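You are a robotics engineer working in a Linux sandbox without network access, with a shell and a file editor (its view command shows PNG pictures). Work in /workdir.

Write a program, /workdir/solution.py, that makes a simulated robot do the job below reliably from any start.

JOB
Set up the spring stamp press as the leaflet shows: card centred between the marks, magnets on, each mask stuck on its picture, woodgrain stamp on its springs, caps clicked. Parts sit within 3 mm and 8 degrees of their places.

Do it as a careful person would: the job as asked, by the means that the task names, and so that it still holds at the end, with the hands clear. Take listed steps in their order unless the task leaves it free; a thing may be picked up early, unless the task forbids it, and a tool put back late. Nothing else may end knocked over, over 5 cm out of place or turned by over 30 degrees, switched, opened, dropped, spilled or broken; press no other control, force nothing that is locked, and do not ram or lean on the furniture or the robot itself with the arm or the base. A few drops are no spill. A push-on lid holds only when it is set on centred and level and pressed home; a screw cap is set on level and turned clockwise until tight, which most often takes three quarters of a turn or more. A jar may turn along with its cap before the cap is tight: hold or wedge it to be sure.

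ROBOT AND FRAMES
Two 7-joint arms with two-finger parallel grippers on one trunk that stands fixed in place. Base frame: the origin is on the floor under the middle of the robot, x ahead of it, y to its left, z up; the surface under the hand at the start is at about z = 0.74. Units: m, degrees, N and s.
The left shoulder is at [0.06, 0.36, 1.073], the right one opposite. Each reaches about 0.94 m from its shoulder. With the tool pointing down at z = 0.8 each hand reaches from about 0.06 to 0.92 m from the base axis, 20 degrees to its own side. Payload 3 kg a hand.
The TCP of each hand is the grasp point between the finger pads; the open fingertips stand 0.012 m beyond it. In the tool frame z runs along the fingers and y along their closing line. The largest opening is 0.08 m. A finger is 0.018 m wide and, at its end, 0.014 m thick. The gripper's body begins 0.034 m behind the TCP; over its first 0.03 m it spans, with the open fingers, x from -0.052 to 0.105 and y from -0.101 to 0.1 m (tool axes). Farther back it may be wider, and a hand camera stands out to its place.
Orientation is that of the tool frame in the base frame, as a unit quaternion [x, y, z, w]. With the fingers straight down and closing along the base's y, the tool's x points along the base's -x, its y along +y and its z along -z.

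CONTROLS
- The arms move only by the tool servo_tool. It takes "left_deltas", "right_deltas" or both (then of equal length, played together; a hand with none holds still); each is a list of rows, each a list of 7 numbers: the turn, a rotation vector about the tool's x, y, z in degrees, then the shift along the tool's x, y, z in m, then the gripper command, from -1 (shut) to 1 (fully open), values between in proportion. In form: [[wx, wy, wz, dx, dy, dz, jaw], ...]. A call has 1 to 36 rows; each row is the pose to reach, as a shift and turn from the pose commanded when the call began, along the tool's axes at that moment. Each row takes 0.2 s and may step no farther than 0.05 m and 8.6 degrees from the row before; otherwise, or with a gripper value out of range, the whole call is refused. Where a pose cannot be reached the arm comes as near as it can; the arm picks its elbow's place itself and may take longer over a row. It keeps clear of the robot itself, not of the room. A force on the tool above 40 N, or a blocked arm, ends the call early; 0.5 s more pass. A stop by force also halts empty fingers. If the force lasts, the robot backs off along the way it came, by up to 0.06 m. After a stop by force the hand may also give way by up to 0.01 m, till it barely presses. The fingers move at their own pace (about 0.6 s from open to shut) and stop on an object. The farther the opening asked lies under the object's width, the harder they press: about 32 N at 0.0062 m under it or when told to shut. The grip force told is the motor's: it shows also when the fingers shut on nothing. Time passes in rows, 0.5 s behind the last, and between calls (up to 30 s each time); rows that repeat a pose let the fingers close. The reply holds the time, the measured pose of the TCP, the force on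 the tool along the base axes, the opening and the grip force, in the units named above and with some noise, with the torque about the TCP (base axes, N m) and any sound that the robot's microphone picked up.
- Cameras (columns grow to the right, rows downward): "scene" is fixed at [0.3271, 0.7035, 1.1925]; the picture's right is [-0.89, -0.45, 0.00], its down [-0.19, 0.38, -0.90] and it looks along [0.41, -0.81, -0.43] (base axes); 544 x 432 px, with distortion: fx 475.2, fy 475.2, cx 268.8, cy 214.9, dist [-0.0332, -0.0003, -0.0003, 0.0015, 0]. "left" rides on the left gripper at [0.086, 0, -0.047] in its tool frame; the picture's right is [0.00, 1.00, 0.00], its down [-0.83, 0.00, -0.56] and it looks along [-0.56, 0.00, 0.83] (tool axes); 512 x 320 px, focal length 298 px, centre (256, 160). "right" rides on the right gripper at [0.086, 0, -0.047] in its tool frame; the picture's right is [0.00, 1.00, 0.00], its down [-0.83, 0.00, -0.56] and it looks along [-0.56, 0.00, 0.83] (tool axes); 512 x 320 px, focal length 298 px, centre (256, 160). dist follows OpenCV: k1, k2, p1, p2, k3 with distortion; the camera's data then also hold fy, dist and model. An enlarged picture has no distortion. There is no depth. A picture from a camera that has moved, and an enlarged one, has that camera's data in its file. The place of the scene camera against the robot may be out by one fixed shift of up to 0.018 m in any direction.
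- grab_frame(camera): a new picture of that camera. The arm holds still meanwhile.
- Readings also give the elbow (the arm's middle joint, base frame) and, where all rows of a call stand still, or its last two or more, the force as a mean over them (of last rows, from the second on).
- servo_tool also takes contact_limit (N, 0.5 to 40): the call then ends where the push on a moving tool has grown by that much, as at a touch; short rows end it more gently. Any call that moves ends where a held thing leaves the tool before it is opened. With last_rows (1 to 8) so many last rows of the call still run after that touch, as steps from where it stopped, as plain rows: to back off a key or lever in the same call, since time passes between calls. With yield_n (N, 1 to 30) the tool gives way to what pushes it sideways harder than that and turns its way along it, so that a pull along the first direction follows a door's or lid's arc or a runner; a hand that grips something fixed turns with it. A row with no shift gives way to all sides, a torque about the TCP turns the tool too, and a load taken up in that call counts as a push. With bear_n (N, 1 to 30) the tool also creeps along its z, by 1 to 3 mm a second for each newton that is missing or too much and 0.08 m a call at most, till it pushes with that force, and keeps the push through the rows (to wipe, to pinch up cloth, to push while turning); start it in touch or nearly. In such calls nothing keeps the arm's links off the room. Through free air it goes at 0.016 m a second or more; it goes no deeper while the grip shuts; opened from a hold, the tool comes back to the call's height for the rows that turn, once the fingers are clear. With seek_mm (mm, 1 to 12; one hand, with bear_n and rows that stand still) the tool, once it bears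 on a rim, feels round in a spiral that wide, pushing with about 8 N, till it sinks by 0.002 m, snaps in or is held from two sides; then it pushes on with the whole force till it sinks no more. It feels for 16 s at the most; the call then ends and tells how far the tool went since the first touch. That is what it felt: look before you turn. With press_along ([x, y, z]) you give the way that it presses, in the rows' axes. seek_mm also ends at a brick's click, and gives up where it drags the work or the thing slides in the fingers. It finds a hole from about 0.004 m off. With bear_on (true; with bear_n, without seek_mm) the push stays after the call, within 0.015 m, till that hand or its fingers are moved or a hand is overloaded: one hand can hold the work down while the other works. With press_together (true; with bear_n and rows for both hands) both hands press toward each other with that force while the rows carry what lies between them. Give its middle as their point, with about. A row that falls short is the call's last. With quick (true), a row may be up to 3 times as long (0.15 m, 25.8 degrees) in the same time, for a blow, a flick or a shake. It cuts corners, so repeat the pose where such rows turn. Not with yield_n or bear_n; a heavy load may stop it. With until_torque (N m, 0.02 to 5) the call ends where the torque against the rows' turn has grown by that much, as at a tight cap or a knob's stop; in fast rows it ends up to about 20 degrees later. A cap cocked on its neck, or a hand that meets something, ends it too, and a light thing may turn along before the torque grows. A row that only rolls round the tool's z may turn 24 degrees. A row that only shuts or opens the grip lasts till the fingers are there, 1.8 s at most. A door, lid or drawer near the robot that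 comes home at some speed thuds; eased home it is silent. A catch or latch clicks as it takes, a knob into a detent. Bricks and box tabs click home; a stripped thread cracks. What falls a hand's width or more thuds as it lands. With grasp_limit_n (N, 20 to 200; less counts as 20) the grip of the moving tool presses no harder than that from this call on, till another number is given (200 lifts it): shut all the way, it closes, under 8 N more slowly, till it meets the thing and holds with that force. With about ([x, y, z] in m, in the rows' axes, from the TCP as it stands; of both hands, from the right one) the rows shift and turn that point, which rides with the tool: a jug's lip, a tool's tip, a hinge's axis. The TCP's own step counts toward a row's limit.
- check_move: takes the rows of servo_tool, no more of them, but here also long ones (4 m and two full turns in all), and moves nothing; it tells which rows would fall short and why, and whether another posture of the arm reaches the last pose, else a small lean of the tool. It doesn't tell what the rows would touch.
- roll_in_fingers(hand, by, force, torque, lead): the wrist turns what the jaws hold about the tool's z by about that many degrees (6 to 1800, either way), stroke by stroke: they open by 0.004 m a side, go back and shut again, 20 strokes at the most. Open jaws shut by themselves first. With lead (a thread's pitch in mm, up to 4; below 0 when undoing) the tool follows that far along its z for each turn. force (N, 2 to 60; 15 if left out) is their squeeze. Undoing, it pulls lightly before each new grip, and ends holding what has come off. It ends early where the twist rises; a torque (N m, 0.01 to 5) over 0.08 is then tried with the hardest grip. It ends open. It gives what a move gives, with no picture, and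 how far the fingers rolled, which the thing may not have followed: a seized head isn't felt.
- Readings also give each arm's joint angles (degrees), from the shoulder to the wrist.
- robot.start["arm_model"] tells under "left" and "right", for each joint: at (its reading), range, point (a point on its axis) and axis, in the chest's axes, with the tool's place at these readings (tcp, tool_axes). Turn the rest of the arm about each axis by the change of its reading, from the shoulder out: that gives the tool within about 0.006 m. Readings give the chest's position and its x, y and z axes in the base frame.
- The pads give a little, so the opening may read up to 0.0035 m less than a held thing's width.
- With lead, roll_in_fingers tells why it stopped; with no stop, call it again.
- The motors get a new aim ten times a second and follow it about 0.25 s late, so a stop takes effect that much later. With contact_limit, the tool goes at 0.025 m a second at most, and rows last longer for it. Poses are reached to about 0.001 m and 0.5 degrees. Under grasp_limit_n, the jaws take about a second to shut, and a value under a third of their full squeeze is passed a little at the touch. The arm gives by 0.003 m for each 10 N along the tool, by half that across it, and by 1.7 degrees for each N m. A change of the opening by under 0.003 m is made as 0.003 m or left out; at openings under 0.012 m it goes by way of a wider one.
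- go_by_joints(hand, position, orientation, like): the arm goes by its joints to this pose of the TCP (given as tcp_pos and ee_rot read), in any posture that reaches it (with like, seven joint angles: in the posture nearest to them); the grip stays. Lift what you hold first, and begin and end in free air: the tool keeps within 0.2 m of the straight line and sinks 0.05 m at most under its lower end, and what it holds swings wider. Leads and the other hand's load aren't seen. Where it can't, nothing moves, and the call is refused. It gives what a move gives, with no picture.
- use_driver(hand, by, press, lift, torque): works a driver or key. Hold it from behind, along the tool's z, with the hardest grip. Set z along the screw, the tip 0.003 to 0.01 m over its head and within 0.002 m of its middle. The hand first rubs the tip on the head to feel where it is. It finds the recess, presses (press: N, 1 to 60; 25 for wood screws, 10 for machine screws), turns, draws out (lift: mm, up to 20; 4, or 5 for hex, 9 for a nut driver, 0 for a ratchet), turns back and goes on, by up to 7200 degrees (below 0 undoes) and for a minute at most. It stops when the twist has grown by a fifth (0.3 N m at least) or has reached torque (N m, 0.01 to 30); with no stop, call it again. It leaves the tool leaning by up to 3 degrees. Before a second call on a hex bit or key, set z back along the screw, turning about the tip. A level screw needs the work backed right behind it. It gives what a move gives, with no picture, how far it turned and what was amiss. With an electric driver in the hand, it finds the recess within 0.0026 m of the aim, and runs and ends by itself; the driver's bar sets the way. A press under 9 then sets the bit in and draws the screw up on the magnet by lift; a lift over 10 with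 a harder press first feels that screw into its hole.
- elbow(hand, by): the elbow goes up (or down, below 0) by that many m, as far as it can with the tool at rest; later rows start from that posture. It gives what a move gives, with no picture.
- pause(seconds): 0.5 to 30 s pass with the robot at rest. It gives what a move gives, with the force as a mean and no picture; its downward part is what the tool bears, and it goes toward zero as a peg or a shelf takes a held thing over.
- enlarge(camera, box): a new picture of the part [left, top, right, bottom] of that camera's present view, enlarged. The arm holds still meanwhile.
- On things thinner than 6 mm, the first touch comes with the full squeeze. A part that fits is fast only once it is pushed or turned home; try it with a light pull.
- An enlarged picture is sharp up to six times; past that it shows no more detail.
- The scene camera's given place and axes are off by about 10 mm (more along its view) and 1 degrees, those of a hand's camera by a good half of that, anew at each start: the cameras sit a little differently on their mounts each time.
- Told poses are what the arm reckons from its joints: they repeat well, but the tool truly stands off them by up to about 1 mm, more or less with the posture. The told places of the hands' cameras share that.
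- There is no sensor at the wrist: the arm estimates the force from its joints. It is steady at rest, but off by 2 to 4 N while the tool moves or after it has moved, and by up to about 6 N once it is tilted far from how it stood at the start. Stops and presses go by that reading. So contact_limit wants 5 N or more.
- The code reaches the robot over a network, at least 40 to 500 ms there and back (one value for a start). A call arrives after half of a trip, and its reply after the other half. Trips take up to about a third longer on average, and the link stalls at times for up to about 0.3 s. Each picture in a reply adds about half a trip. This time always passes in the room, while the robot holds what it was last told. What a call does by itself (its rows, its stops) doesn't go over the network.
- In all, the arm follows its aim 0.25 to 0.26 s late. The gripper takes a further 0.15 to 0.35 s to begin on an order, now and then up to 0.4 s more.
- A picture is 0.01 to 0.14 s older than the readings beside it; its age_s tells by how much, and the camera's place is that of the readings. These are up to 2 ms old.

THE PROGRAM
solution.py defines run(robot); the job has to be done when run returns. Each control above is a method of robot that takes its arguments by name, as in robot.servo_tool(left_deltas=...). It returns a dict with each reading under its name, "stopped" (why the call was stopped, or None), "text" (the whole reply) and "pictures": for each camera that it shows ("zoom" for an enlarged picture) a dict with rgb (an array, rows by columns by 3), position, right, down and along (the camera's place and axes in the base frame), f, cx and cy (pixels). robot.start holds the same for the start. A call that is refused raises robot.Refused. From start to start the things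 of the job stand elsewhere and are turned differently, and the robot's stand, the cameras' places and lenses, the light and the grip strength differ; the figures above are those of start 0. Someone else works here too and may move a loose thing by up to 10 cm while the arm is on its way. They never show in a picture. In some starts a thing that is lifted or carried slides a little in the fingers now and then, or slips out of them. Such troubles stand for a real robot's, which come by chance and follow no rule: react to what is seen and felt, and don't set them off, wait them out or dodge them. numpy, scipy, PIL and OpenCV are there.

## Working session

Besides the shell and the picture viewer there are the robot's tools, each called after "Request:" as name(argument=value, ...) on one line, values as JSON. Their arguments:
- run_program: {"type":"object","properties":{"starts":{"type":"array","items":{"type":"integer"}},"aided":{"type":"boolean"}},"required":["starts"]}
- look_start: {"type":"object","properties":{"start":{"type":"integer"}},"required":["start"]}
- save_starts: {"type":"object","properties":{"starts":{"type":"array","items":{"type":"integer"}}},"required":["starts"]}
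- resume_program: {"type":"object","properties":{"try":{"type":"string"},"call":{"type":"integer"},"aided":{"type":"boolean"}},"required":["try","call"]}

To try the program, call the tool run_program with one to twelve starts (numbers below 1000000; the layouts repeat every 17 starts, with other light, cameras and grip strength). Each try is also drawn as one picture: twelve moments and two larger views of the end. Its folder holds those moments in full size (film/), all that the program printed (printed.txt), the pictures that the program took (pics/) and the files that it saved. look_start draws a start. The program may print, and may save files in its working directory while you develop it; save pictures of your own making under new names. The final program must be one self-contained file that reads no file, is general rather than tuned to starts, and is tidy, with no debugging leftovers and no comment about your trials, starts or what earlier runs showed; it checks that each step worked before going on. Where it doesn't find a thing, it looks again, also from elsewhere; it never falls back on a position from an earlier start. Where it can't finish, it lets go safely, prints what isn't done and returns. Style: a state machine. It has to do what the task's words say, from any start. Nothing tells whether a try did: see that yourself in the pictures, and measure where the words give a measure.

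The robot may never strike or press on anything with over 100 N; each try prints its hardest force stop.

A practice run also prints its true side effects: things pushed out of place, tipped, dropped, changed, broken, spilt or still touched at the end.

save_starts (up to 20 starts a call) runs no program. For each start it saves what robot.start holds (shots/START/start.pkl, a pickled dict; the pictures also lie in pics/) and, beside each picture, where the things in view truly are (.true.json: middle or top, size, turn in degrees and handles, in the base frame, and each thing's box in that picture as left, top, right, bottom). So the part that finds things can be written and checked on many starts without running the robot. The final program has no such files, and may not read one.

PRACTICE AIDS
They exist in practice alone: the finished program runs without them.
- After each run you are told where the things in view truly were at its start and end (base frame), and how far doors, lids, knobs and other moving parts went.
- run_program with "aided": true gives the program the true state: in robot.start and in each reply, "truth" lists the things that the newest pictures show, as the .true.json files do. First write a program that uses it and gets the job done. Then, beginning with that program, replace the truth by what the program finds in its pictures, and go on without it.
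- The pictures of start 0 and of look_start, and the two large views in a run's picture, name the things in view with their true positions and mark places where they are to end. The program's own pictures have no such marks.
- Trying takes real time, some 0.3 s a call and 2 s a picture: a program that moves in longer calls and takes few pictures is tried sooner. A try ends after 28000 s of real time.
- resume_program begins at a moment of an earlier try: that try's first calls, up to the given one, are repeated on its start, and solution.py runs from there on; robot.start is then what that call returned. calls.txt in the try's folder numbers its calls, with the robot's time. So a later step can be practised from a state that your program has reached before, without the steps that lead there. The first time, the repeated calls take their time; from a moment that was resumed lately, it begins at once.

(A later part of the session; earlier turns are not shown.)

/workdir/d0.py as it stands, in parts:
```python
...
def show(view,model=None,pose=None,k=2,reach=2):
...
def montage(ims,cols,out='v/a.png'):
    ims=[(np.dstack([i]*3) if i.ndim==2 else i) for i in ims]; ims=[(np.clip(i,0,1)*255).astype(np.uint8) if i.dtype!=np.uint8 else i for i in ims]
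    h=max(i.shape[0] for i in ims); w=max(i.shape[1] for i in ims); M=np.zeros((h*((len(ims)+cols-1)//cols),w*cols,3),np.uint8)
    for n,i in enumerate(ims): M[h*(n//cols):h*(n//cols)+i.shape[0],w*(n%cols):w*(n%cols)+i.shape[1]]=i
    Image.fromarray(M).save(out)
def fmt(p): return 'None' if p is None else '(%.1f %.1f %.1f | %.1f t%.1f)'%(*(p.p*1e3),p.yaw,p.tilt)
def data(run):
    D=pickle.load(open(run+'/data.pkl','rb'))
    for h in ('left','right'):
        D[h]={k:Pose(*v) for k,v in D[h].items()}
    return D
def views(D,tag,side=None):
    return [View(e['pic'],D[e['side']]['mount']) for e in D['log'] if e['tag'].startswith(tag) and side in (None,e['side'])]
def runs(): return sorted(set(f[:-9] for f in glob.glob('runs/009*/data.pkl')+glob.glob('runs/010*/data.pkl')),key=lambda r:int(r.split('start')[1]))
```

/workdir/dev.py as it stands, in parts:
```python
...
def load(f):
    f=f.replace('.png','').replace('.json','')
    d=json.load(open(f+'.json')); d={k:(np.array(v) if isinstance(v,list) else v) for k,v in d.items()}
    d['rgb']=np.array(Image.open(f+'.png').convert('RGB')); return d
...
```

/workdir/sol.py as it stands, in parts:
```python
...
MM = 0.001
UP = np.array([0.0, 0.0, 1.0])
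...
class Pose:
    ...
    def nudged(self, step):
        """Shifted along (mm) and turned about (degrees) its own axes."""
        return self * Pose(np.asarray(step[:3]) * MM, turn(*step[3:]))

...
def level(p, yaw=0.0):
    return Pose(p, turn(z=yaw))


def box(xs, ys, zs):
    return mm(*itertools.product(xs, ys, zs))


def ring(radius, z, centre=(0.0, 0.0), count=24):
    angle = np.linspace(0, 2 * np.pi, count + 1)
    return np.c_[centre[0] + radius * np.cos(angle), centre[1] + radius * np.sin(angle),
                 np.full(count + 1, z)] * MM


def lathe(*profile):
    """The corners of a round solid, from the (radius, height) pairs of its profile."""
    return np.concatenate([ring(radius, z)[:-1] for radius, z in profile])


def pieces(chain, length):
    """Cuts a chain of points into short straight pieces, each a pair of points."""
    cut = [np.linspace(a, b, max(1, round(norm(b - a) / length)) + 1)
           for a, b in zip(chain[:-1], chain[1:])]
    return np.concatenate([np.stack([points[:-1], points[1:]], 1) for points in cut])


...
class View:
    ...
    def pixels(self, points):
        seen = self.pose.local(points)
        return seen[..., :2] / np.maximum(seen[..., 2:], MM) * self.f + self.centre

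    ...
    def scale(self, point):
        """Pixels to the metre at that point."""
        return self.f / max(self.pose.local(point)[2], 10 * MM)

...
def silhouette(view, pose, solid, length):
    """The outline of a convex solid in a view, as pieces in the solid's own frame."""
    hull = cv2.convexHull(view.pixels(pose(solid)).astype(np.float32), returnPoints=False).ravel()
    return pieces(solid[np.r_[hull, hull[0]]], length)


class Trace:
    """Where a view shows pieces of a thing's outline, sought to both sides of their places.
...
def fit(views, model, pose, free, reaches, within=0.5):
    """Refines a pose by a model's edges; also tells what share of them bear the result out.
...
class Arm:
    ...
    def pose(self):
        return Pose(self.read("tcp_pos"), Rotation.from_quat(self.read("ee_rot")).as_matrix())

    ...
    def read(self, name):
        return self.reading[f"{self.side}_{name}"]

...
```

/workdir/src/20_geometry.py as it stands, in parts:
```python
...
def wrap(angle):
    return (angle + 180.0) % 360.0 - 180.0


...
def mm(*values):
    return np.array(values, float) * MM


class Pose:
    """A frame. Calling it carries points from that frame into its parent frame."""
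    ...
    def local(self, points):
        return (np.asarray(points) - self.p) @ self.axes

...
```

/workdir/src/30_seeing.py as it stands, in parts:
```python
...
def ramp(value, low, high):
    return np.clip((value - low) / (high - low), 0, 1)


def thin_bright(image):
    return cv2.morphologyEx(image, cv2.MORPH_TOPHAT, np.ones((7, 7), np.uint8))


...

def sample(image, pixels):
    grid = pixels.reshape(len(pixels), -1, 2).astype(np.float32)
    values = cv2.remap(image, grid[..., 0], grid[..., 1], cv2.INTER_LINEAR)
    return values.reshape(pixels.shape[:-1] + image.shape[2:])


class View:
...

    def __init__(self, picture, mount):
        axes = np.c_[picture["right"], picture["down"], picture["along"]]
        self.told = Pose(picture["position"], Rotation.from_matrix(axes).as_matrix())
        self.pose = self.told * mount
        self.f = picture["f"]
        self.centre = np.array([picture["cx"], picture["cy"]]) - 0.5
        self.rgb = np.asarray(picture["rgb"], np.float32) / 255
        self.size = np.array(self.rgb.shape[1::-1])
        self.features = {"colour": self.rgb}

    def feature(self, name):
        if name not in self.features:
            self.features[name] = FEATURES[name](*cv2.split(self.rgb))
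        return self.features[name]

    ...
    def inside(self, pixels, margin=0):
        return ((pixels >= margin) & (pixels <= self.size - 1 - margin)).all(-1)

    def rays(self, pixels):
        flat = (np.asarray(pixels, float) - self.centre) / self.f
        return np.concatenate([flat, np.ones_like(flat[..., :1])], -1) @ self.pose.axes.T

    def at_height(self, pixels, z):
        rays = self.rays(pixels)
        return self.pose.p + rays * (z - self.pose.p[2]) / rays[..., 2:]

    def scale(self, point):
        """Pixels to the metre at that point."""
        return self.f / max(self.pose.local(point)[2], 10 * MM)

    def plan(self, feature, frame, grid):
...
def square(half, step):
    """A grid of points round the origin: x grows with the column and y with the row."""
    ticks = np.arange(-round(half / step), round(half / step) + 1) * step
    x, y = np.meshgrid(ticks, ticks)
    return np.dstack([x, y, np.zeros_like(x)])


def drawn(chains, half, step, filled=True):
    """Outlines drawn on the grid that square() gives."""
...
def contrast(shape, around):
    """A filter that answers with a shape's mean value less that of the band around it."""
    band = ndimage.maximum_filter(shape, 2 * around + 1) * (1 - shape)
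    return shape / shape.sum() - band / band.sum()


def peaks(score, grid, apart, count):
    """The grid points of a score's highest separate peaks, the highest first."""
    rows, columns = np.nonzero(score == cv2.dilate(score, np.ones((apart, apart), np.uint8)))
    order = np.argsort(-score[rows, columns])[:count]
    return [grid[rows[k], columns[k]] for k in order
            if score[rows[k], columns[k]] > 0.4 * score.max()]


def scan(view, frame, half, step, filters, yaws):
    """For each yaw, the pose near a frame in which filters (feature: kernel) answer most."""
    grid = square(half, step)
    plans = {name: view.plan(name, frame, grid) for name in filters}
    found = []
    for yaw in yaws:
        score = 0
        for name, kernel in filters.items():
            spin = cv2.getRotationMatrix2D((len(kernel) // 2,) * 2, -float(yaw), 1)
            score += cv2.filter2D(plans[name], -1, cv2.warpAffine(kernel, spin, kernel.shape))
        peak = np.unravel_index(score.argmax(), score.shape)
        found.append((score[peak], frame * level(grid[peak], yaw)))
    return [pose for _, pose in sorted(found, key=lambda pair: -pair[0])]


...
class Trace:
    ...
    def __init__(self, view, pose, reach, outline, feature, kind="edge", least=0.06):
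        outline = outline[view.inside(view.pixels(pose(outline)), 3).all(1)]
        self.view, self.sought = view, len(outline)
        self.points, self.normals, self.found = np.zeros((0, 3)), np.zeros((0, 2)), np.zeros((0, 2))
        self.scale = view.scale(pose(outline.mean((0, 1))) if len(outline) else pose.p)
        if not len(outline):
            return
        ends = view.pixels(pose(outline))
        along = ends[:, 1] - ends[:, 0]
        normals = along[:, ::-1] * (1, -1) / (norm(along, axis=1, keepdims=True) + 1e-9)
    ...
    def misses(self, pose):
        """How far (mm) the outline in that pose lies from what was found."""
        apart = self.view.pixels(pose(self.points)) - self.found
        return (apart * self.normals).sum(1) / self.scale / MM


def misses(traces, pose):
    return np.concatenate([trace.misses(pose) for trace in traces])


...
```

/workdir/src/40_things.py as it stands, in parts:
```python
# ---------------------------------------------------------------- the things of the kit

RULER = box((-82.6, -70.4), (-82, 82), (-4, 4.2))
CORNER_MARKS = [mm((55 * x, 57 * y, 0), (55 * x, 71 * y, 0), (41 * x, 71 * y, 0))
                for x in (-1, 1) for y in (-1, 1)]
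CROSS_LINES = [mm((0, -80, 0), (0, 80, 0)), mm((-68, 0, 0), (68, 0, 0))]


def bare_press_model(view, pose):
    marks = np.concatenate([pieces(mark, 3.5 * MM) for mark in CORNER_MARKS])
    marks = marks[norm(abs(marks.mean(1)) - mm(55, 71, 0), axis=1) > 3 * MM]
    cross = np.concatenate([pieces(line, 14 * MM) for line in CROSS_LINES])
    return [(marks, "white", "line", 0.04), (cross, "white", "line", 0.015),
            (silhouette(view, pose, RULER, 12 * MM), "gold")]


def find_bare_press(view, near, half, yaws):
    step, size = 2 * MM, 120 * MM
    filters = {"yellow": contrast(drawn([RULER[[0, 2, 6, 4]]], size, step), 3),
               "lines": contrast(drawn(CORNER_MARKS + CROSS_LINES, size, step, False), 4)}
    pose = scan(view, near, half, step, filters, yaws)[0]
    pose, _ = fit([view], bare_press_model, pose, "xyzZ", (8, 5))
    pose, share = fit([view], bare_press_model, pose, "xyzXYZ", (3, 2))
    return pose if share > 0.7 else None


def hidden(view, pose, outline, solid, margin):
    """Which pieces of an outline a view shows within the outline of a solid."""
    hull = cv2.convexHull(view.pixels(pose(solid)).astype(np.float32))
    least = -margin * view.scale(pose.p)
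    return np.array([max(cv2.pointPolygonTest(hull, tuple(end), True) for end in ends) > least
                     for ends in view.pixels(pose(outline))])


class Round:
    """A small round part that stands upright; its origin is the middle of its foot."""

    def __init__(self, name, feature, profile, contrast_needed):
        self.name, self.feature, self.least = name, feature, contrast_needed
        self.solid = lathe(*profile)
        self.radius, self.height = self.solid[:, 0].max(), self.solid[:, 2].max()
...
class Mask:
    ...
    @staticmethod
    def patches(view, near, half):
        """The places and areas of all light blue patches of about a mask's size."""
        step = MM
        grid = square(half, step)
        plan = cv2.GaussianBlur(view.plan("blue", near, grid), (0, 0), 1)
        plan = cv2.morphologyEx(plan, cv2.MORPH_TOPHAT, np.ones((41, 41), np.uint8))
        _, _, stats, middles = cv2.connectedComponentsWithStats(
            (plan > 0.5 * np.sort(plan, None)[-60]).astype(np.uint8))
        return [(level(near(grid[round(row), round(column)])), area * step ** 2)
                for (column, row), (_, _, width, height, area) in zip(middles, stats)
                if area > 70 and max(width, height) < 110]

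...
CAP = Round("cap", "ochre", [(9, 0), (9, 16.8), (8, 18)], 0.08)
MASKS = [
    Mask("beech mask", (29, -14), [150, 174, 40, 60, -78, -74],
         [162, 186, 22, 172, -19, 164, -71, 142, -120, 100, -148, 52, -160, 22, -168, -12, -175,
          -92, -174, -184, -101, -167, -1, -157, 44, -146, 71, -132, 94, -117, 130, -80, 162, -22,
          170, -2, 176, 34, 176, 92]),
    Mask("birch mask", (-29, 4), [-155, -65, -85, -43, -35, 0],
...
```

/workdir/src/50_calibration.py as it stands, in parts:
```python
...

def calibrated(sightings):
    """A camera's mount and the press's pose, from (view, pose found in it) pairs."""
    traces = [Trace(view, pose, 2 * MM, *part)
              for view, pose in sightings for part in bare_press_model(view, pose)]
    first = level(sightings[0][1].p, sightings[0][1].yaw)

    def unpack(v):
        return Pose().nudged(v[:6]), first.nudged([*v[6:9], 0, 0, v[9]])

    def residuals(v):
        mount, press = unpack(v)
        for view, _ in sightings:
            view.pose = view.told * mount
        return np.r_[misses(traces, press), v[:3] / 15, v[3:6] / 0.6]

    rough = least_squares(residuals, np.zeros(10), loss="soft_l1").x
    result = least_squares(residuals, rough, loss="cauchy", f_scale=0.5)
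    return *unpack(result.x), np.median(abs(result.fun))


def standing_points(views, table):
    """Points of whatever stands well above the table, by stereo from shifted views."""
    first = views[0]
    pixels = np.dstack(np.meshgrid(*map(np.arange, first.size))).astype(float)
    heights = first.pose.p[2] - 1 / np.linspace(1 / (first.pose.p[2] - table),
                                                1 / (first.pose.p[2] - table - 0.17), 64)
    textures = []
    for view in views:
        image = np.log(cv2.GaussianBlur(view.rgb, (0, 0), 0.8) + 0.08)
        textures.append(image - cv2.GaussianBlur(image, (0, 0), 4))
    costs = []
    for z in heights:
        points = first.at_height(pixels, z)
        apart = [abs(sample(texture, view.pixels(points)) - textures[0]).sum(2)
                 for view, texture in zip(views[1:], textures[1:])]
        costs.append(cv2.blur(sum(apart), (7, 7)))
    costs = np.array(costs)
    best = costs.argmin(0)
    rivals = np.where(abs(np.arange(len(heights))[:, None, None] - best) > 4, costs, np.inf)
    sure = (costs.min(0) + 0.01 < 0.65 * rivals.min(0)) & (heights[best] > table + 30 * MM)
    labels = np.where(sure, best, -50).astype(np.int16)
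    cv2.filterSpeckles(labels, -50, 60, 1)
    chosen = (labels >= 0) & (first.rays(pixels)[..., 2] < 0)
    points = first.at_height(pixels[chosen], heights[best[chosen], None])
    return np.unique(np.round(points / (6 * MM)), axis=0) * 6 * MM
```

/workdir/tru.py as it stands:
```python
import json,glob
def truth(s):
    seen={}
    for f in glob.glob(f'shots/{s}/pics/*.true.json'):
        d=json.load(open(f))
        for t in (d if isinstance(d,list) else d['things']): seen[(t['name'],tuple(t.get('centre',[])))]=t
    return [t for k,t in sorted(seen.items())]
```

View /workdir/v/a.png

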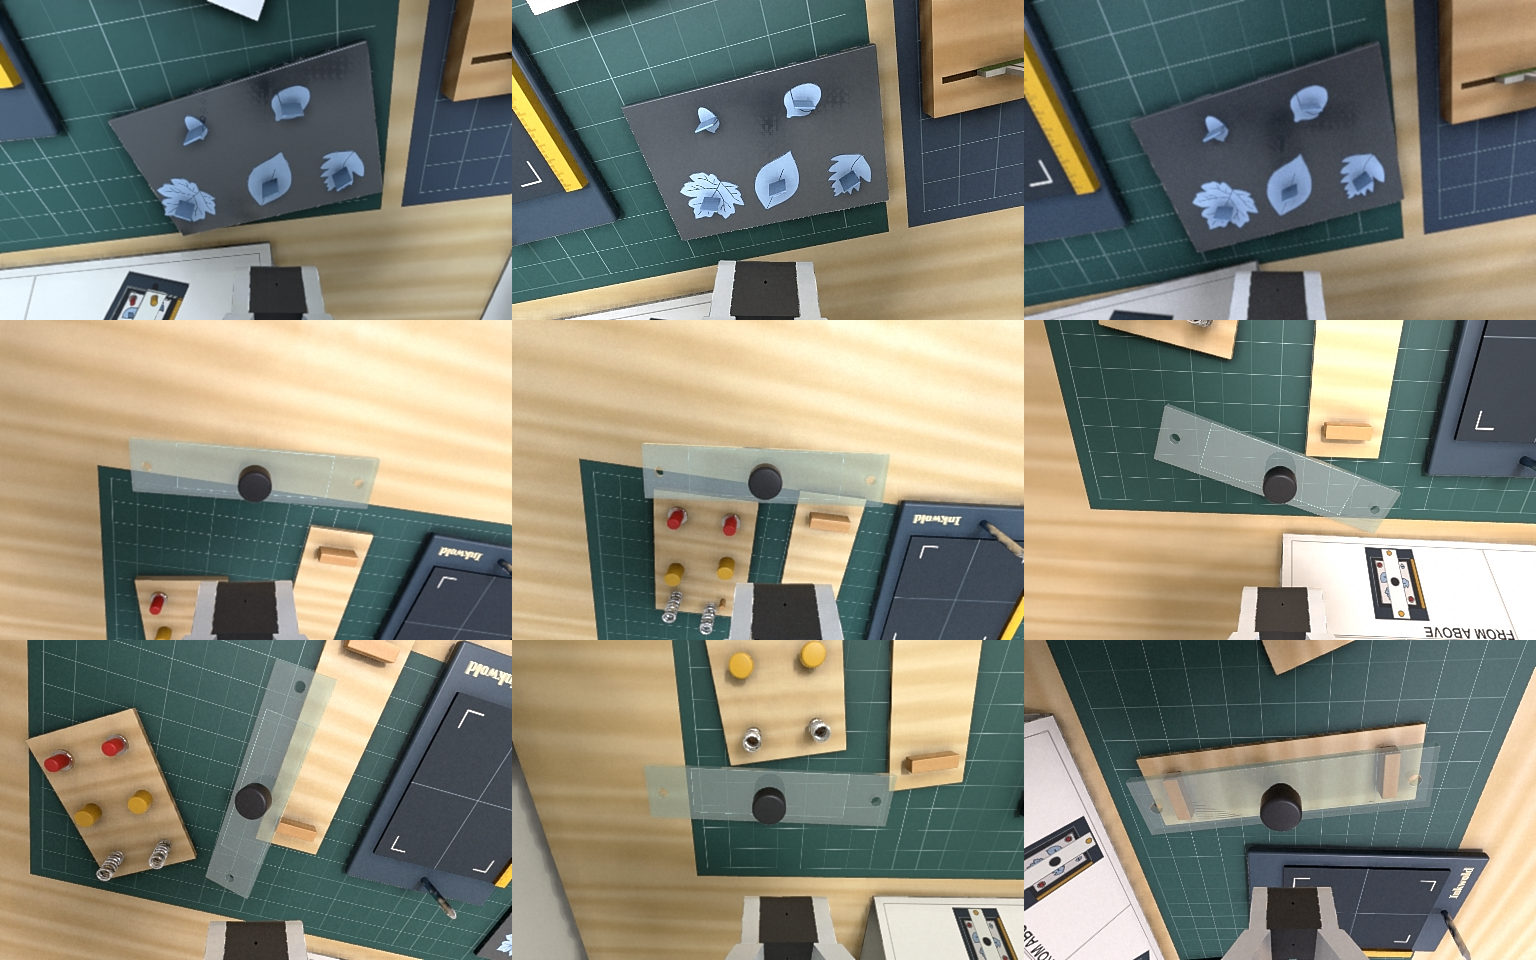

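```bash
cd /workdir; cat > t7.py <<'P'
from d0 import *
ims=[]
def mk(th,r,h0,h1,rn,hole):
    plate=box((-26,26),(-114,114),(0,th)); head=lathe((r,h0),(r,h1-2),(r-2,h1)); neck=lathe((rn,th),(rn,h0))
    def model(view,pose): return [(silhouette(view,pose,plate,12*MM),'pale','edge',.02),(silhouette(view,pose,head,4*MM),'dark'),(silhouette(view,pose,neck,4*MM),'dark'),
        (np.concatenate([pieces(ring(hole,th,(0,y),12),5*MM) for y in(-100,100)]),'pale','edge',.02)]
    return model
R=runs()
for r in (R[0],R[1],R[4]):
  D=data(r); V=views(D,'bar'); t=D['truth']['woodgrain stamp bar'][0]; p=level([*t['centre'][:2],t['centre'][2]-.016],t['yaw'])
  m=mk(6,15,17,35,11,4.6); p,sh=fit(V,m,p,'xyzXYZ',(6,3,2)); print(fmt(p),t['centre'],sh)
  ims+=[show(V[3],m,p,1),show(V[2],m,p,1)]
D=pickle.load(open('runs/011_start1/data.pkl','rb'))
for i,(x,y) in ((12,(200,100)),(15,(150,40))): ims.append(cv2.resize(D['log'][i]['pic']['rgb'][y:y+130,x:x+208],(512,320),interpolation=cv2.INTER_CUBIC))
montage(ims,2)
P
python3 t7.py
```

```text
(738.9 -127.7 760.4 | -84.1 t0.9) [0.739, -0.128, 0.776] 0.5721040189125296
(669.7 -179.9 760.5 | -101.2 t2.1) [0.669, -0.18, 0.776] 0.45539906103286387
(450.4 -300.2 745.6 | 6.5 t9.8) [0.448, -0.3, 0.762] 0.5571428571428572
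```

View /workdir/v/a.png

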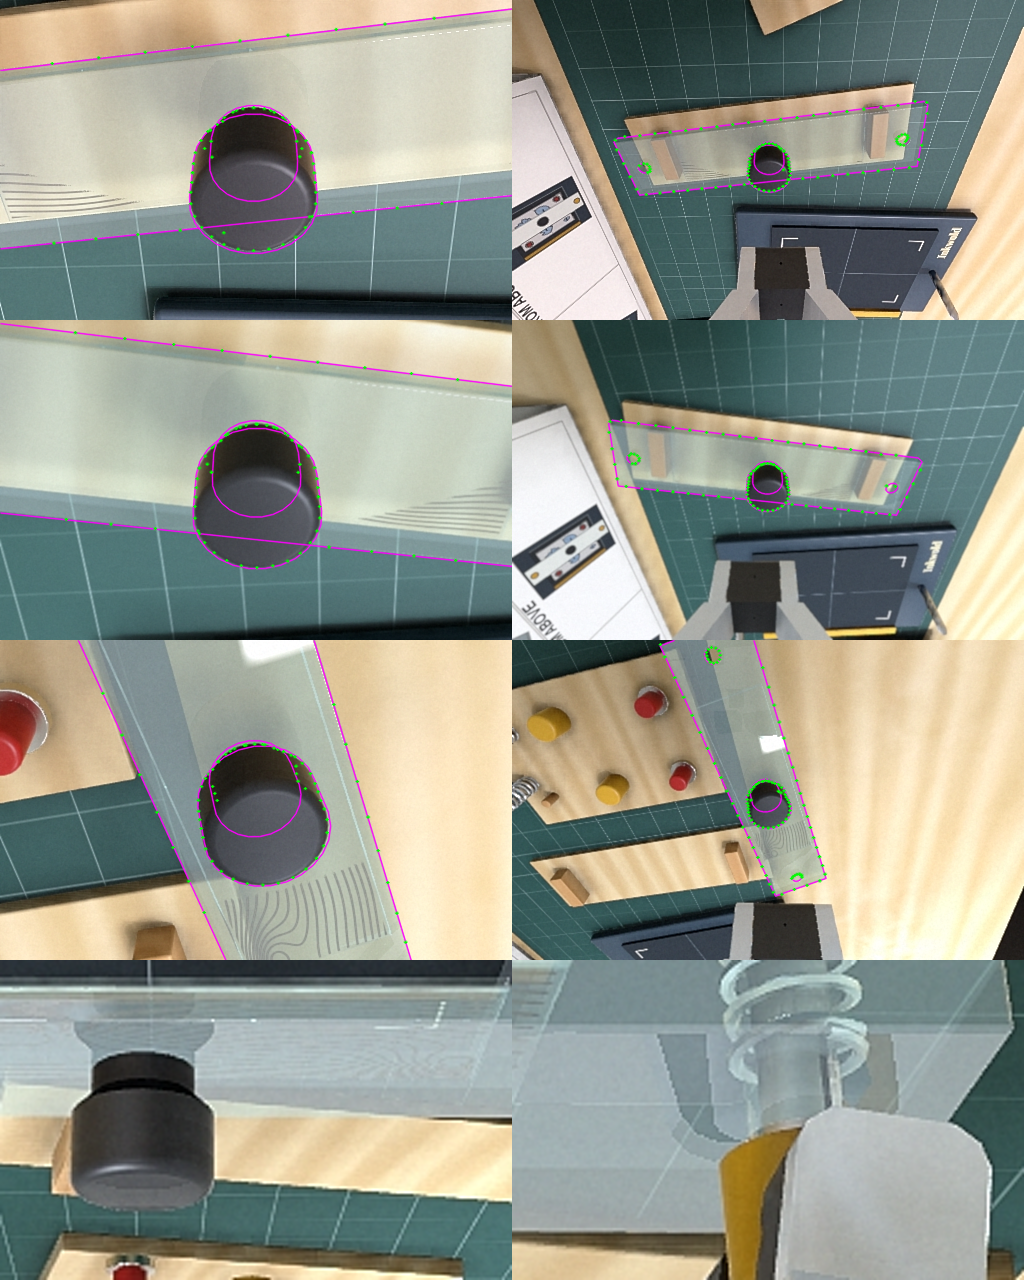

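```bash
cd /workdir; cat > t7.py <<'P'
from d0 import *
def solids(q):
    th,w,l,r,h0,h1,c,rn=q
    return box((-w,w),(-l,l),(0,th)),lathe((rn,th),(r,h0),(r,h1-c),(r-c*.3,h1-c*.3),(r-c,h1))
def mk(q):
    plate,head=solids(q)
    return lambda view,pose:[(silhouette(view,pose,plate,12*MM),'pale','edge',.02),(silhouette(view,pose,head,4*MM),'dark')]
def dist(view,pose,solid,found):
    hull=cv2.convexHull(view.pixels(pose(solid)).astype(np.float32))
    return np.array([cv2.pointPolygonTest(hull,tuple(map(float,f)),True) for f in found])/view.scale(pose.p)/MM
q=np.array([7,26,114,15,18,35,2,11.]); S=[]
for r in runs():
  D=data(r); V=views(D,'bar'); t=D['truth']['woodgrain stamp bar'][0]
  if t['centre'][2]!=.776: continue
  p=level([*t['centre'][:2],.76],t['yaw']); m=mk(q); p,sh=fit(V,m,p,'xyzZ',(4,2))
  S.append((p,[(v,k,Trace(v,p,2*MM,*part).found) for v in V for k,part in enumerate(m(v,p))]))
def res(x):
    so=solids(x[:8]); return np.concatenate([dist(v,p.nudged([*x[8+4*i:11+4*i],0,0,x[11+4*i]]),so[k],f) for i,(p,L) in enumerate(S) for v,k,f in L]+[[(x[5]-35)*10]])
x=least_squares(res,np.r_[q,np.full(4*len(S),.1)],loss='cauchy',f_scale=.3,diff_step=1e-2,max_nfev=30)
print(x.x[:8],np.median(abs(x.fun)),[round(p.p[2]*1e3+x.x[10+4*i],1) for i,(p,L) in enumerate(S)])
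P
python3 t7.py
```

```text
[  7.7587  25.741  113.8931  14.7144  17.3924  33.8011   1.7367  10.7756] 0.1772497345018652 [np.float64(760.0), np.float64(760.4), np.float64(759.4), np.float64(760.9), np.float64(759.2), np.float64(758.5), np.float64(760.2), np.float64(759.9)]
```

```bash
cd /workdir; python3 - <<'P'
t=open('src/20_geometry.py').read()
t+='''

def rectangle(half_x, half_y, z=0.0, centre=(0.0, 0.0)):
    """Its corners as a closed chain, clockwise from above."""
    signs = np.array([(1, 1), (1, -1), (-1, -1), (-1, 1), (1, 1)])
    return np.c_[centre + signs * (half_x, half_y), np.full(5, z)] * MM


def wall(chain, height):
    """Points all over the upright wall, so many millimetres high, below a chain."""
    rim = pieces(chain, 4 * MM)[:, 0]
    return np.concatenate([rim - UP * depth * MM for depth in np.arange(0, height, 4)])


def apart(a, b):
    """The distance between two points, or rows of points, as seen from above."""
    return norm(np.subtract(a, b)[..., :2], axis=-1)
'''
open('src/20_geometry.py','w').write(t)

t=open('src/30_seeing.py').read()
a=t.index('def thin_bright'); b=t.index('def sample')
t=t[:a]+'''def filtered(image, operation, size):
    return cv2.morphologyEx(image, operation, np.ones((size, size), np.uint8))


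def low(r, g, b):
    return np.minimum(np.minimum(r, g), b)


def high(r, g, b):
    return np.maximum(np.maximum(r, g), b)


def steel(*rgb):
    rough = filtered(np.log(low(*rgb) + 0.1), cv2.MORPH_GRADIENT, 3)
    return ramp((low(*rgb) + 0.02) / (high(*rgb) + 0.02), 0.65, 0.85) * ramp(rough, 0.05, 0.3)


FEATURES = {
    "white": low,
    "steel": steel,
    "dark": lambda r, g, b: -np.log(high(r, g, b) + 0.05),
    "paper": lambda r, g, b: 2 * low(r, g, b) - high(r, g, b),
    "pale": lambda r, g, b: (np.minimum(r, b) + 0.02) / (high(r, g, b) + 0.02),
    "lines": lambda r, g, b: ramp(filtered(np.minimum(r, b), cv2.MORPH_TOPHAT, 7), 0.02, 0.2),
    "gold": lambda r, g, b: np.minimum(r, 1.3 * g) - b,
    "ochre": lambda r, g, b: (np.minimum(r, 1.3 * g) - b) / (r + 0.1),
    "yellow": lambda r, g, b: ramp((np.minimum(r, 1.3 * g) - b) / (r + 0.1), 0.4, 0.55),
    "red": lambda r, g, b: (r - g - abs(g - b)) / (r + 0.15),
    "scarlet": lambda r, g, b: ramp((r - g - abs(g - b)) / (r + 0.15), 0.2, 0.45),
    "blue": lambda r, g, b: b - 0.75 * r,
    "sky": lambda r, g, b: ramp(np.minimum(b - r, 3 * (b - g)), 0.06, 0.14) * ramp(g, 0.3, 0.44),
}


'''+t[b:]
t=t.replace('''    def __init__(self, picture, mount):
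''','''    def __init__(self, picture, mount, tool=Pose(), fingers=()):
        self.tool, self.fingers = tool, fingers
''')
t=t.replace('''    def rays(self, pixels):''','''    def shows(self, points):
        """Which points lie within the picture and not behind the fingers."""
        shown = self.inside(self.pixels(points), 3)
        eye = self.tool.local(self.pose.p)
        rays = self.tool.local(points) - eye + 1e-9
        for corners in self.fingers:
            first, last = np.sort([(corner - eye) / rays for corner in corners], axis=0)
            shown &= first.max(-1) > np.minimum(last.min(-1), 1)
        return shown

    def rays(self, pixels):''')
t=t.replace('''        return self.f / max(self.pose.local(point)[2], 10 * MM)
''','''        return self.f / np.maximum(self.pose.local(point)[..., 2], 10 * MM)
''')
t=t.replace("outline = outline[view.inside(view.pixels(pose(outline)), 3).all(1)]","outline = outline[view.shows(pose(outline)).all(1)]")
t=t.replace("        apart = self.view.pixels(pose(self.points)) - self.found\n        return (apart *","        off = self.view.pixels(pose(self.points)) - self.found\n        return (off *")
a=t.index('def peaks'); b=t.index('def scan')
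t=t[:a]+'''def patches(view, feature, z, narrowest):
    """The middle and the area (square mm) of each patch of a feature, taken to lie at height z."""
    size = max(2, round(narrowest * MM * view.scale(view.at_height(view.centre, z))))
    image = filtered((view.feature(feature) > 0.5).astype(np.uint8), cv2.MORPH_CLOSE, size // 3 | 1)
    _, _, stats, middles = cv2.connectedComponentsWithStats(filtered(image, cv2.MORPH_OPEN, size))
    points = view.at_height(middles[1:], z)
    return zip(points, stats[1:, cv2.CC_STAT_AREA] / (view.scale(points) * MM) ** 2)


'''+t[b:]
open('src/30_seeing.py','w').write(t)

t=open('src/50_calibration.py').read()
t=t.replace("        apart = [abs(","        unlike = [abs(").replace("                 for view, texture in zip","                  for view, texture in zip").replace("sum(apart)","sum(unlike)")
t=t.replace('''def calibrated(sightings):
    """A camera's mount and the press's pose, from (view, pose found in it) pairs."""''','''def calibrated(sightings, platen=None):
    """A camera's mount and the press's pose, from (view, pose found in it) pairs.

    `platen` is the height at which the fingers felt the platen, if they have.
    """''')
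t=t.replace("        return np.r_[misses(traces, press), v[:3] / 15, v[3:6] / 0.6]","        felt = np.full(30, 0 if platen is None else 0.3 * (press.p[2] - platen) / MM)\n        return np.r_[misses(traces, press), felt, v[:3] / 15, v[3:6] / 0.6]")
t=t.replace("np.median(abs(result.fun))","np.median(abs(misses(traces, unpack(result.x)[1])))")
open('src/50_calibration.py','w').write(t)

t=open('src/40_things.py').read()
masks=t[t.index('MASKS = ['):]
new='''# ---------------------------------------------------------------- the things of the kit

PLATEN_HEIGHT = 16 * MM     # above the table
POST_TIP = 49.5 * MM        # above the platen
RULER = box((-82.6, -70.4), (-82, 82), (-4, 4.2))
CORNER_MARKS = [mm((55 * x, 57 * y, 0), (55 * x, 71 * y, 0), (41 * x, 71 * y, 0))
                for x in (-1, 1) for y in (-1, 1)]
CROSS_LINES = [mm((0, -80, 0), (0, 80, 0)), mm((-68, 0, 0), (68, 0, 0))]
PRESS_BULK = np.concatenate([wall(ring(4, 49.5, (0, y), 8), 50) for y in (-100, 100)]
                            + [wall(rectangle(6, 82, 4.2, (-76.5, 0)), 4)])


def bare_press_model(view, pose):
    marks = np.concatenate([pieces(mark, 3.5 * MM) for mark in CORNER_MARKS])
    marks = marks[norm(abs(marks.mean(1)) - mm(55, 71, 0), axis=1) > 3 * MM]
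    cross = np.concatenate([pieces(line, 14 * MM) for line in CROSS_LINES])
    return [(marks, "white", "line", 0.04), (cross, "white", "line", 0.015),
            (silhouette(view, pose, RULER, 12 * MM), "gold")]


def covered_press_model(view, pose):
    """What a card leaves to be seen of the press: the ruler and the ends of the cross lines."""
    cross = np.concatenate([pieces(line, 3 * MM) for line in CROSS_LINES])
    cross = cross[(abs(cross.mean(1)) > mm(57, 73, 1)).any(1)]
    return [(cross, "white", "line", 0.015), (silhouette(view, pose, RULER, 5 * MM), "gold")]


def guess_press(view, near, half, yaws):
    step, size = 2 * MM, 120 * MM
    filters = {"yellow": contrast(drawn([RULER[[0, 2, 6, 4]]], size, step), 3),
               "lines": contrast(drawn(CORNER_MARKS + CROSS_LINES, size, step, False), 4)}
    return scan(view, near, half, step, filters, yaws)[0]


def find_bare_press(view, near, half, yaws):
    """The press's pose in a view whose camera need not be calibrated yet, or None."""
    pose, _ = fit([view], bare_press_model, guess_press(view, near, half, yaws), "xyzZ", (8, 5))
    pose, share = fit([view], bare_press_model, pose, "xyzXYZ", (3, 2))
    return pose if share > 0.7 else None


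def hidden(view, pose, outline, solid, margin):
    """Which pieces of an outline a view shows within the outline of a solid."""
    hull = cv2.convexHull(view.pixels(pose(solid)).astype(np.float32))
    least = -margin * view.scale(pose.p)
    return np.array([max(cv2.pointPolygonTest(hull, tuple(end), True) for end in ends) > least
                     for ends in view.pixels(pose(outline))])


class Round:
    """A small round part that stands upright; its origin is the middle of its foot."""

    span, sure = 70 * MM, 0.7
    symmetries = [level((0, 0, 0), yaw) for yaw in range(0, 360, 15)]

    def __init__(self, name, cue, edges, profile):
        self.name, self.cue, self.edges = name, cue, edges
        self.solid = lathe(*profile)
        self.radius, self.height = np.max(profile, axis=0)
        self.middle = UP * self.solid[:, 2].mean()
        self.bulk = wall(ring(self.radius, self.height, count=12), self.height)

    def model(self, view, pose):
        return [(silhouette(view, pose, self.solid, 4 * MM), *self.edges)]

    def guesses(self, view, ground):
        return [level(point - self.middle) for point, area
                in patches(view, self.cue, ground + self.middle[2], 0.9 * self.radius)
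                if 0.4 < area / (2 * self.radius * self.height) < 1.8]

    def settle(self, views, guess):
        pose, _ = fit(views, self.model, guess, "xy", (5, 3))
        return fit(views, self.model, pose, "xyz", (3, 2, 1.5))


class Mask:
    """A blue sheet with an upright tab at its origin; its shape is in tenths of a millimetre."""

    span, sure = 70 * MM, 0.65
    symmetries = [Pose()]
    middle = mm(0, 0, 3)
    TAB = box((-6, 6), (-0.8, 0.8), (0, 16.4))
    bulk = wall(rectangle(6, 0.8, 16.4), 16)

    def __init__(self, name, place, vein, outline):
        self.name, self.place = name, mm(*place, 0)
        self.vein, self.outline = (np.c_[np.reshape(points, (-1, 2)), np.zeros(len(points) // 2)]
                                   * 0.1 * MM for points in (vein, outline + outline[:2]))
        self.area = cv2.contourArea((self.outline[:, :2] / MM).astype(np.float32))

    def model(self, view, pose):
        rim, vein = pieces(self.outline[::-1], 2 * MM), pieces(self.vein, 2 * MM)
        rim, vein = (part[~hidden(view, pose, part, self.TAB, 0.5 * MM)] for part in (rim, vein))
        return [(rim, "blue", "edge", 0.03), (vein, "dark", "line", 0.04),
                (silhouette(view, pose, self.TAB, 3 * MM), "colour", "change", 0.03)]

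    def guesses(self, view, ground):
        found = [(abs(np.log(area / (0.9 * self.area + 50))), level(point - self.middle))
                 for point, area in patches(view, "sky", ground + self.middle[2], 4)]
        return [pose for unlike, pose in sorted(found, key=lambda pair: pair[0]) if unlike < 1]

    def settle(self, views, guess):
        step = 0.5 * MM
        kernel = contrast(drawn([self.outline], 30 * MM, step), 5)
        tries = []
        for pose in scan(views[0], guess, 38 * MM, step, {"blue": kernel}, range(0, 360, 6)):
            if len(tries) < 4 and all(abs(wrap(pose.yaw - other.yaw)) > 15 for other in tries):
                tries.append(pose)
        tries += [tries[0] * level((0, 0, 0), 180)]
        results = [fit(views, self.model, fit(views, self.model, pose, "xyzZ", (2.5, 1.5))[0],
                       "xyzZ", (0.8,), 0.3) for pose in tries]
        return max(results, key=lambda result: result[1])


class Card:
    """The card; its origin is the middle of its printed face."""

    name = "card"
    span, sure = 0.3, 0.7
    middle = mm(0, 0, 0)
    OUTLINE = rectangle(54, 70)
    bulk = wall(OUTLINE, 1)

    def model(self, view, pose):
        rim = pieces(self.OUTLINE, 7 * MM)
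        return [(rim[norm(abs(rim.mean(1)) - mm(54, 70, 0), axis=1) > 17 * MM], "white", "edge")]

    def guesses(self, view, ground):
        step = 3 * MM
        kernel = contrast(drawn([self.OUTLINE], 105 * MM, step), 4)
        near = level(view.at_height(view.centre, ground + 12 * MM))
        return scan(view, near, 0.3, step, {"paper": kernel}, range(0, 180, 4))[:1]

    def settle(self, views, guess):
        pose, _ = fit(views, self.model, guess, "xyzZ", (12, 8, 5))
        pose, share = fit(views, self.model, pose, "xyzZ", (2, 1.5))
        ink = np.concatenate([pieces(mask.outline + mask.place, MM)[:, 0] for mask in MASKS])
        ways = [pose, pose * level((0, 0, 0), 180)]
        darkness = [views[0].plan("dark", way, ink[:, None]).mean() for way in ways]
        return ways[np.argmax(darkness)], share


class Bar:
    """The clear stamp bar; its origin is the middle of its plate's underside."""

    name = "stamp bar"
    span, sure = 0.3, 0.55
    symmetries = [Pose(), level((0, 0, 0), 180)]
    middle = mm(0, 0, 22)
    PLATE = box((-25.8, 25.8), (-114, 114), (0, 8))
    KNOB = lathe((10.8, 8), (14.8, 17.5), (14.8, 32.3), (13.1, 34.1))
    bulk = np.r_[wall(rectangle(26, 114, 8), 12), wall(ring(15, 34.5), 26)]

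    def knob_model(self, view, pose):
        return [(silhouette(view, pose, self.KNOB, 4 * MM), "dark", "edge", 0.15)]

    def model(self, view, pose):
        rim = silhouette(view, pose, self.PLATE, 8 * MM)
        rim = rim[~hidden(view, pose, rim, self.KNOB, MM)]
        return self.knob_model(view, pose) + [(rim, "pale", "edge", 0.02)]

    def guesses(self, view, ground):
        """Dark round spots of the knob's size that have the plate's veil around them."""
        step, z = 2 * MM, ground + 5 * MM + self.middle[2]
        grid = square(0.35, step) + view.at_height(view.centre, z)
        dark = view.plan("dark", Pose(), grid)
        inner = cv2.erode(dark, np.uint8(drawn([ring(10, 0)], 10 * MM, step)))
        outer = ndimage.percentile_filter(dark, 75, footprint=drawn([ring(26, 0)], 28 * MM, step,
                                                                    False) > 0.5)
        score = cv2.GaussianBlur(inner - outer, (0, 0), 1) * view.shows(grid)
        spots = grid[(score == filtered(score, cv2.MORPH_DILATE, 21)) & (score > 0.1)]
        found = [fit([view], self.knob_model, level(spot - self.middle), "xy", (6, 3), 1.5)
                 for spot in spots]
        return [pose for pose, share in sorted(found, key=lambda pair: -pair[1]) if share > 0.6]

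    def settle(self, views, guess):
        step = 2 * MM
        kernel = contrast(drawn([rectangle(26, 114)], 130 * MM, step), 4)
        plan = views[0].plan("pale", guess, square(130 * MM, step) + UP * 4 * MM)
        yaws = np.arange(0, 180, 3.0)
        yaw = yaws[np.argmax([(plan * spun(kernel, yaw)).sum() for yaw in yaws])]
        pose, _ = fit(views, self.model, guess * level((0, 0, 0), yaw), "xyzZ", (12, 8))
        return fit(views, self.model, pose, "xyzXYZ", (8, 5, 3, 2), 0.7)


CARD, BAR = Card(), Bar()
MAGNET = Round("magnet", "scarlet", ("red", "edge", 0.12), [(6.5, 4), (6.5, 18.8), (5.5, 20)])
SPRING = Round("spring", "steel", ("paper", "edge", 0.04), [(6.8, 0.5), (6.8, 31.5)])
CAP = Round("cap", "yellow", ("ochre", "edge", 0.08), [(9, 0), (9, 16.8), (8, 18)])
'''
open('src/40_things.py','w').write(new+masks)
t=open('src/30_seeing.py').read()
t=t.replace('''        score = 0
        for name, kernel in filters.items():
            spin = cv2.getRotationMatrix2D((len(kernel) // 2,) * 2, -float(yaw), 1)
            score += cv2.filter2D(plans[name], -1, cv2.warpAffine(kernel, spin, kernel.shape))
''','''        score = sum(cv2.filter2D(plans[name], -1, spun(filters[name], yaw)) for name in filters)
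''').replace('''def patches(''','''def spun(kernel, yaw):
    spin = cv2.getRotationMatrix2D((len(kernel) // 2,) * 2, -float(yaw), 1)
    return cv2.warpAffine(kernel, spin, kernel.shape)


def patches(''')
open('src/30_seeing.py','w').write(t)
P
./build; cat > t6.py <<'P'
from d0 import *
ims=[]
for r in runs():
  D=data(r); s=r[9:]+' '; v=views(D,'parts')[0]; w=views(D,'survey','right')[0]
  for part,n,tag in ((MAGNET,'red knob magnet','magnet'),(SPRING,'coil spring','coil'),(CAP,'yellow post cap','post cap')):
    T=[np.array(t['centre']) for t in D['truth'][n]]; s+='| '
    for u in (v,w):
      for g in part.guesses(u,.748):
        p,sh=part.settle([u],g); e=min(apart(g.p,t) for t in T)*1e3
        s+=('%.0f/%.1f '%(e,sh) if e<12 else '(%.1f) '%sh)
      s+='; '
  V=views(D,'bar'); t=D['truth']['woodgrain stamp bar'][0]; t0=time.time(); s+='BAR '
  for u in (w,V[0]):
    G=BAR.guesses(u,.748); s+=str([round(apart(g.p,t['centre'])*1e3) for g in G])
  if G:
    for vs in ([V[0]],[V[0],V[2]]):
      p,sh=BAR.settle(vs,G[0]); c=p(mm(0,0,15.5))-t['centre']; s+=' %.0f %.0f %.0f y%.1f t%.0f/%.0f %.2f;'%(*c*1e3,(p.yaw-t['yaw']+90)%180-90,p.tilt,t['tilt'],sh)
  print(s,'%.1fs'%(time.time()-t0))
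P
python3 t6.py
```

```text
start0 | 1/0.8 1/0.8 ; 3/0.9 4/0.9 ; | (0.2) 2/0.6 3/0.8 ; (0.1) (0.2) (0.1) (0.0) 6/0.5 6/0.4 (0.1) (0.5) (0.4) (0.4) (0.1) (0.1) (0.4) (0.2) (0.1) (0.0) (0.5) (0.0) (0.4) (0.3) (0.1) (0.4) (0.4) (0.5) (0.0) (0.0) (0.0) (0.6) (0.0) (0.0) (0.0) (0.5) ; | 2/0.9 2/0.9 ; 3/1.0 5/0.8 ; BAR [6][3] 0 0 -1 y-0.1 t1/0 0.95; -0 0 -1 y-0.1 t1/0 0.94; 0.5s
start1 | 1/0.9 1/0.8 ; 4/0.9 1/0.9 ; | 4/0.8 6/0.5 (0.5) ; (0.2) (0.1) (0.1) (0.2) (0.0) (0.0) 7/0.5 8/0.4 (0.6) (0.0) (0.4) (0.4) (0.4) (0.2) (0.4) (0.3) (0.1) (0.6) (0.4) (0.1) (0.3) (0.4) (0.3) (0.0) (0.2) (0.2) (0.2) (0.3) (0.5) (0.0) (0.0) (0.0) (0.5) (0.0) (0.1) (0.0) (0.0) (0.5) (0.2) (0.2) ; | 2/1.0 2/0.9 ; 3/1.0 2/0.9 ; BAR [7][4] 0 -0 0 y-0.3 t0/0 0.61; 0 -0 -0 y-0.2 t0/0 0.76; 0.6s
start2 | 1/0.8 1/0.8 ; 2/0.9 4/0.9 ; | 2/0.7 3/0.8 ; (0.3) (0.2) (0.1) (0.1) 6/0.7 8/0.5 (0.2) (0.4) (0.2) (0.4) (0.0) (0.0) (0.0) (0.2) (0.2) (0.2) (0.3) (0.2) (0.0) (0.3) (0.4) (0.4) (0.5) (0.0) (0.0) (0.2) (0.3) (0.0) (0.2) (0.0) (0.0) (0.0) (0.5) (0.5) (0.7) ; | 2/0.9 2/0.9 ; 3/1.0 4/1.0 ; BAR [][4] 1 -0 -3 y0.1 t1/0 0.87; 0 -0 -1 y0.1 t1/0 0.83; 0.5s
start4 | 0/0.9 1/0.9 ; 2/0.9 2/0.9 ; | 2/0.7 2/0.8 ; 8/0.5 (0.4) 5/0.6 (0.3) (0.0) (0.4) (0.3) (0.1) (0.5) (0.2) (0.0) (0.2) (0.3) (0.0) (0.0) (0.2) (0.3) (0.3) (0.2) (0.3) (0.0) (0.1) (0.0) (0.3) (0.0) (0.0) (0.2) (0.0) (0.4) (0.0) (0.2) (0.2) (0.1) (0.0) (0.0) (0.1) (0.0) (0.0) ; | 2/0.8 2/1.0 ; 4/1.0 4/0.8 ; BAR [2][1] -1 -0 -1 y0.3 t1/0 0.86; -1 -1 -1 y0.4 t0/0 0.85; 0.5s
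start6 | 1/0.8 0/0.8 ; 4/0.9 3/0.9 ; | (0.2) 3/0.9 0/0.9 ; (0.3) (0.2) 2/0.8 0/0.8 (0.2) (0.2) (0.3) (0.4) (0.3) (0.2) (0.4) (0.0) (0.2) (0.2) (0.0) (0.1) (0.1) (0.4) (0.4) (0.4) (0.0) (0.4) (0.0) (0.3) (0.0) (0.0) (0.0) (0.0) (0.4) (0.0) ; | 2/0.9 2/1.0 ; 4/1.0 4/1.0 ; BAR [][5] 0 -0 -2 y-0.6 t10/9 0.93; -0 -0 -1 y-0.6 t9/9 0.96; 0.5s
start7 | 2/0.8 2/0.9 ; 4/0.9 5/0.9 ; | (0.2) (0.2) 3/0.7 3/0.7 (0.3) ; 4/0.9 5/1.0 (0.0) (0.4) (0.4) (0.3) (0.0) (0.3) (0.3) (0.0) (0.3) (0.2) (0.3) (0.2) (0.4) (0.2) (0.4) (0.0) (0.0) (0.0) (0.6) (0.6) (0.5) (0.0) (0.0) (0.0) (0.6) (0.0) ; | 2/0.8 0/0.9 ; 5/0.8 3/1.0 (1.0) ; BAR [6][4] -0 1 -1 y0.1 t0/0 0.75; -0 1 0 y0.2 t0/0 0.85; 0.6s
start8 | 1/0.7 1/0.9 ; 1/0.9 1/0.9 ; | 2/0.5 1/0.8 (0.3) ; (0.1) (0.2) 8/0.5 (0.2) (0.1) 7/0.7 (0.3) (0.0) (0.2) (0.5) (0.3) (0.0) (0.3) (0.4) (0.2) (0.0) (0.0) (0.3) (0.5) (0.4) (0.0) (0.0) (0.0) (0.0) (0.0) (0.3) (0.0) (0.3) (0.0) (0.2) (0.2) (0.2) (0.4) (0.0) (0.0) ; | 2/0.8 2/1.0 ; 1/1.0 1/0.7 ; BAR [3][2, 214] -0 0 -2 y0.4 t1/0 0.97; -1 0 -1 y0.4 t1/0 0.96; 0.6s
start9 | 0/0.8 0/0.9 ; ; | 4/0.9 5/0.8 (0.1) ; (0.1) (0.2) 6/0.5 5/0.9 (0.1) (0.2) (0.0) (0.2) (0.3) (0.3) (0.4) (0.3) (0.1) (0.0) (0.2) (0.1) (0.3) (0.4) (0.1) (0.2) (0.4) (0.2) (0.4) (0.3) (0.0) (0.3) (0.5) (0.0) (0.2) (0.2) (0.8) (0.8) ; | 1/0.8 2/0.9 ; 2/0.8 3/1.0 ; BAR [][] 0.3s
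start10 | 1/0.8 1/0.8 ; 4/0.9 4/0.7 ; | (0.2) 3/0.6 2/0.8 (0.4) ; (0.2) (0.1) (0.0) (0.3) (0.2) (0.2) (0.1) (0.4) 9/0.6 10/0.5 (0.3) (0.3) (0.2) (0.3) (0.0) (0.3) (0.0) (0.2) (0.4) (0.0) (0.0) (0.2) (0.4) (0.0) (0.4) (0.0) ; | 2/0.8 2/0.9 ; 5/1.0 6/0.8 ; BAR [][] 0.3s
start12 | 1/0.8 1/0.8 ; ; | 2/0.6 (0.2) 4/0.8 (0.2) ; (0.0) 4/0.8 (0.1) (0.2) 5/0.9 (0.2) (0.1) (0.5) (0.0) (0.3) (0.2) (0.2) (0.3) (0.2) (0.2) (0.2) (0.0) (0.2) (0.3) (0.1) (0.0) (0.2) (0.2) (0.0) (0.2) (0.0) (0.3) (0.2) (0.4) (0.2) (0.3) (0.3) (0.0) (0.6) (0.0) ; | 3/1.0 3/0.8 ; ; BAR [][2] -0 -0 -3 y-0.0 t0/0 0.74; -1 -0 -2 y0.1 t0/0 0.73; 0.6s
start13 | 1/0.8 1/0.8 ; ; | 5/0.9 ; (0.0) (0.3) (0.1) (0.1) (0.2) (0.3) (0.5) (0.2) (0.3) (0.2) (0.1) (0.2) (0.6) (0.1) (0.4) (0.2) (0.3) (0.0) (0.2) (0.3) (0.5) (0.2) (0.0) (0.4) (0.0) (0.3) (0.2) (0.3) (0.0) (0.4) (0.0) ; | 2/0.9 1/0.8 ; 3/1.0 2/1.0 ; BAR [4][3] 2 1 -6 y-0.7 t2/0 0.90; -1 1 -0 y-0.5 t0/0 0.82; 0.5s
start14 | 1/0.8 1/0.8 ; 4/0.9 4/0.9 ; | 3/0.8 5/0.5 ; (0.3) (0.1) 6/0.4 6/0.9 (0.0) (0.2) (0.1) (0.3) (0.4) (0.0) (0.2) (0.0) (0.1) (0.2) (0.0) (0.6) (0.5) (0.3) (0.0) (0.4) (0.0) (0.0) (0.0) ; | 1/0.9 2/1.0 ; 4/1.0 5/1.0 ; BAR [][4] 0 2 -1 y-0.3 t1/1 0.89; 0 2 -1 y-0.2 t1/1 0.92; 0.6s
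start15 | 1/0.9 1/0.8 ; 4/0.9 4/0.9 ; | 2/0.8 3/0.8 ; (0.4) (0.3) (0.1) 4/0.5 4/0.4 (0.1) (0.1) (0.3) (0.1) (0.2) (0.0) (0.2) (0.3) (0.0) (0.4) (0.3) (0.3) (0.2) (0.5) (0.2) (0.0) (0.0) (0.0) (0.0) (0.0) (0.0) ; | 2/0.9 1/0.9 ; 3/1.0 4/0.9 ; BAR [3][3] -0 1 -2 y-0.1 t1/0 0.80; -0 1 -1 y-0.0 t0/0 0.82; 0.5s
```

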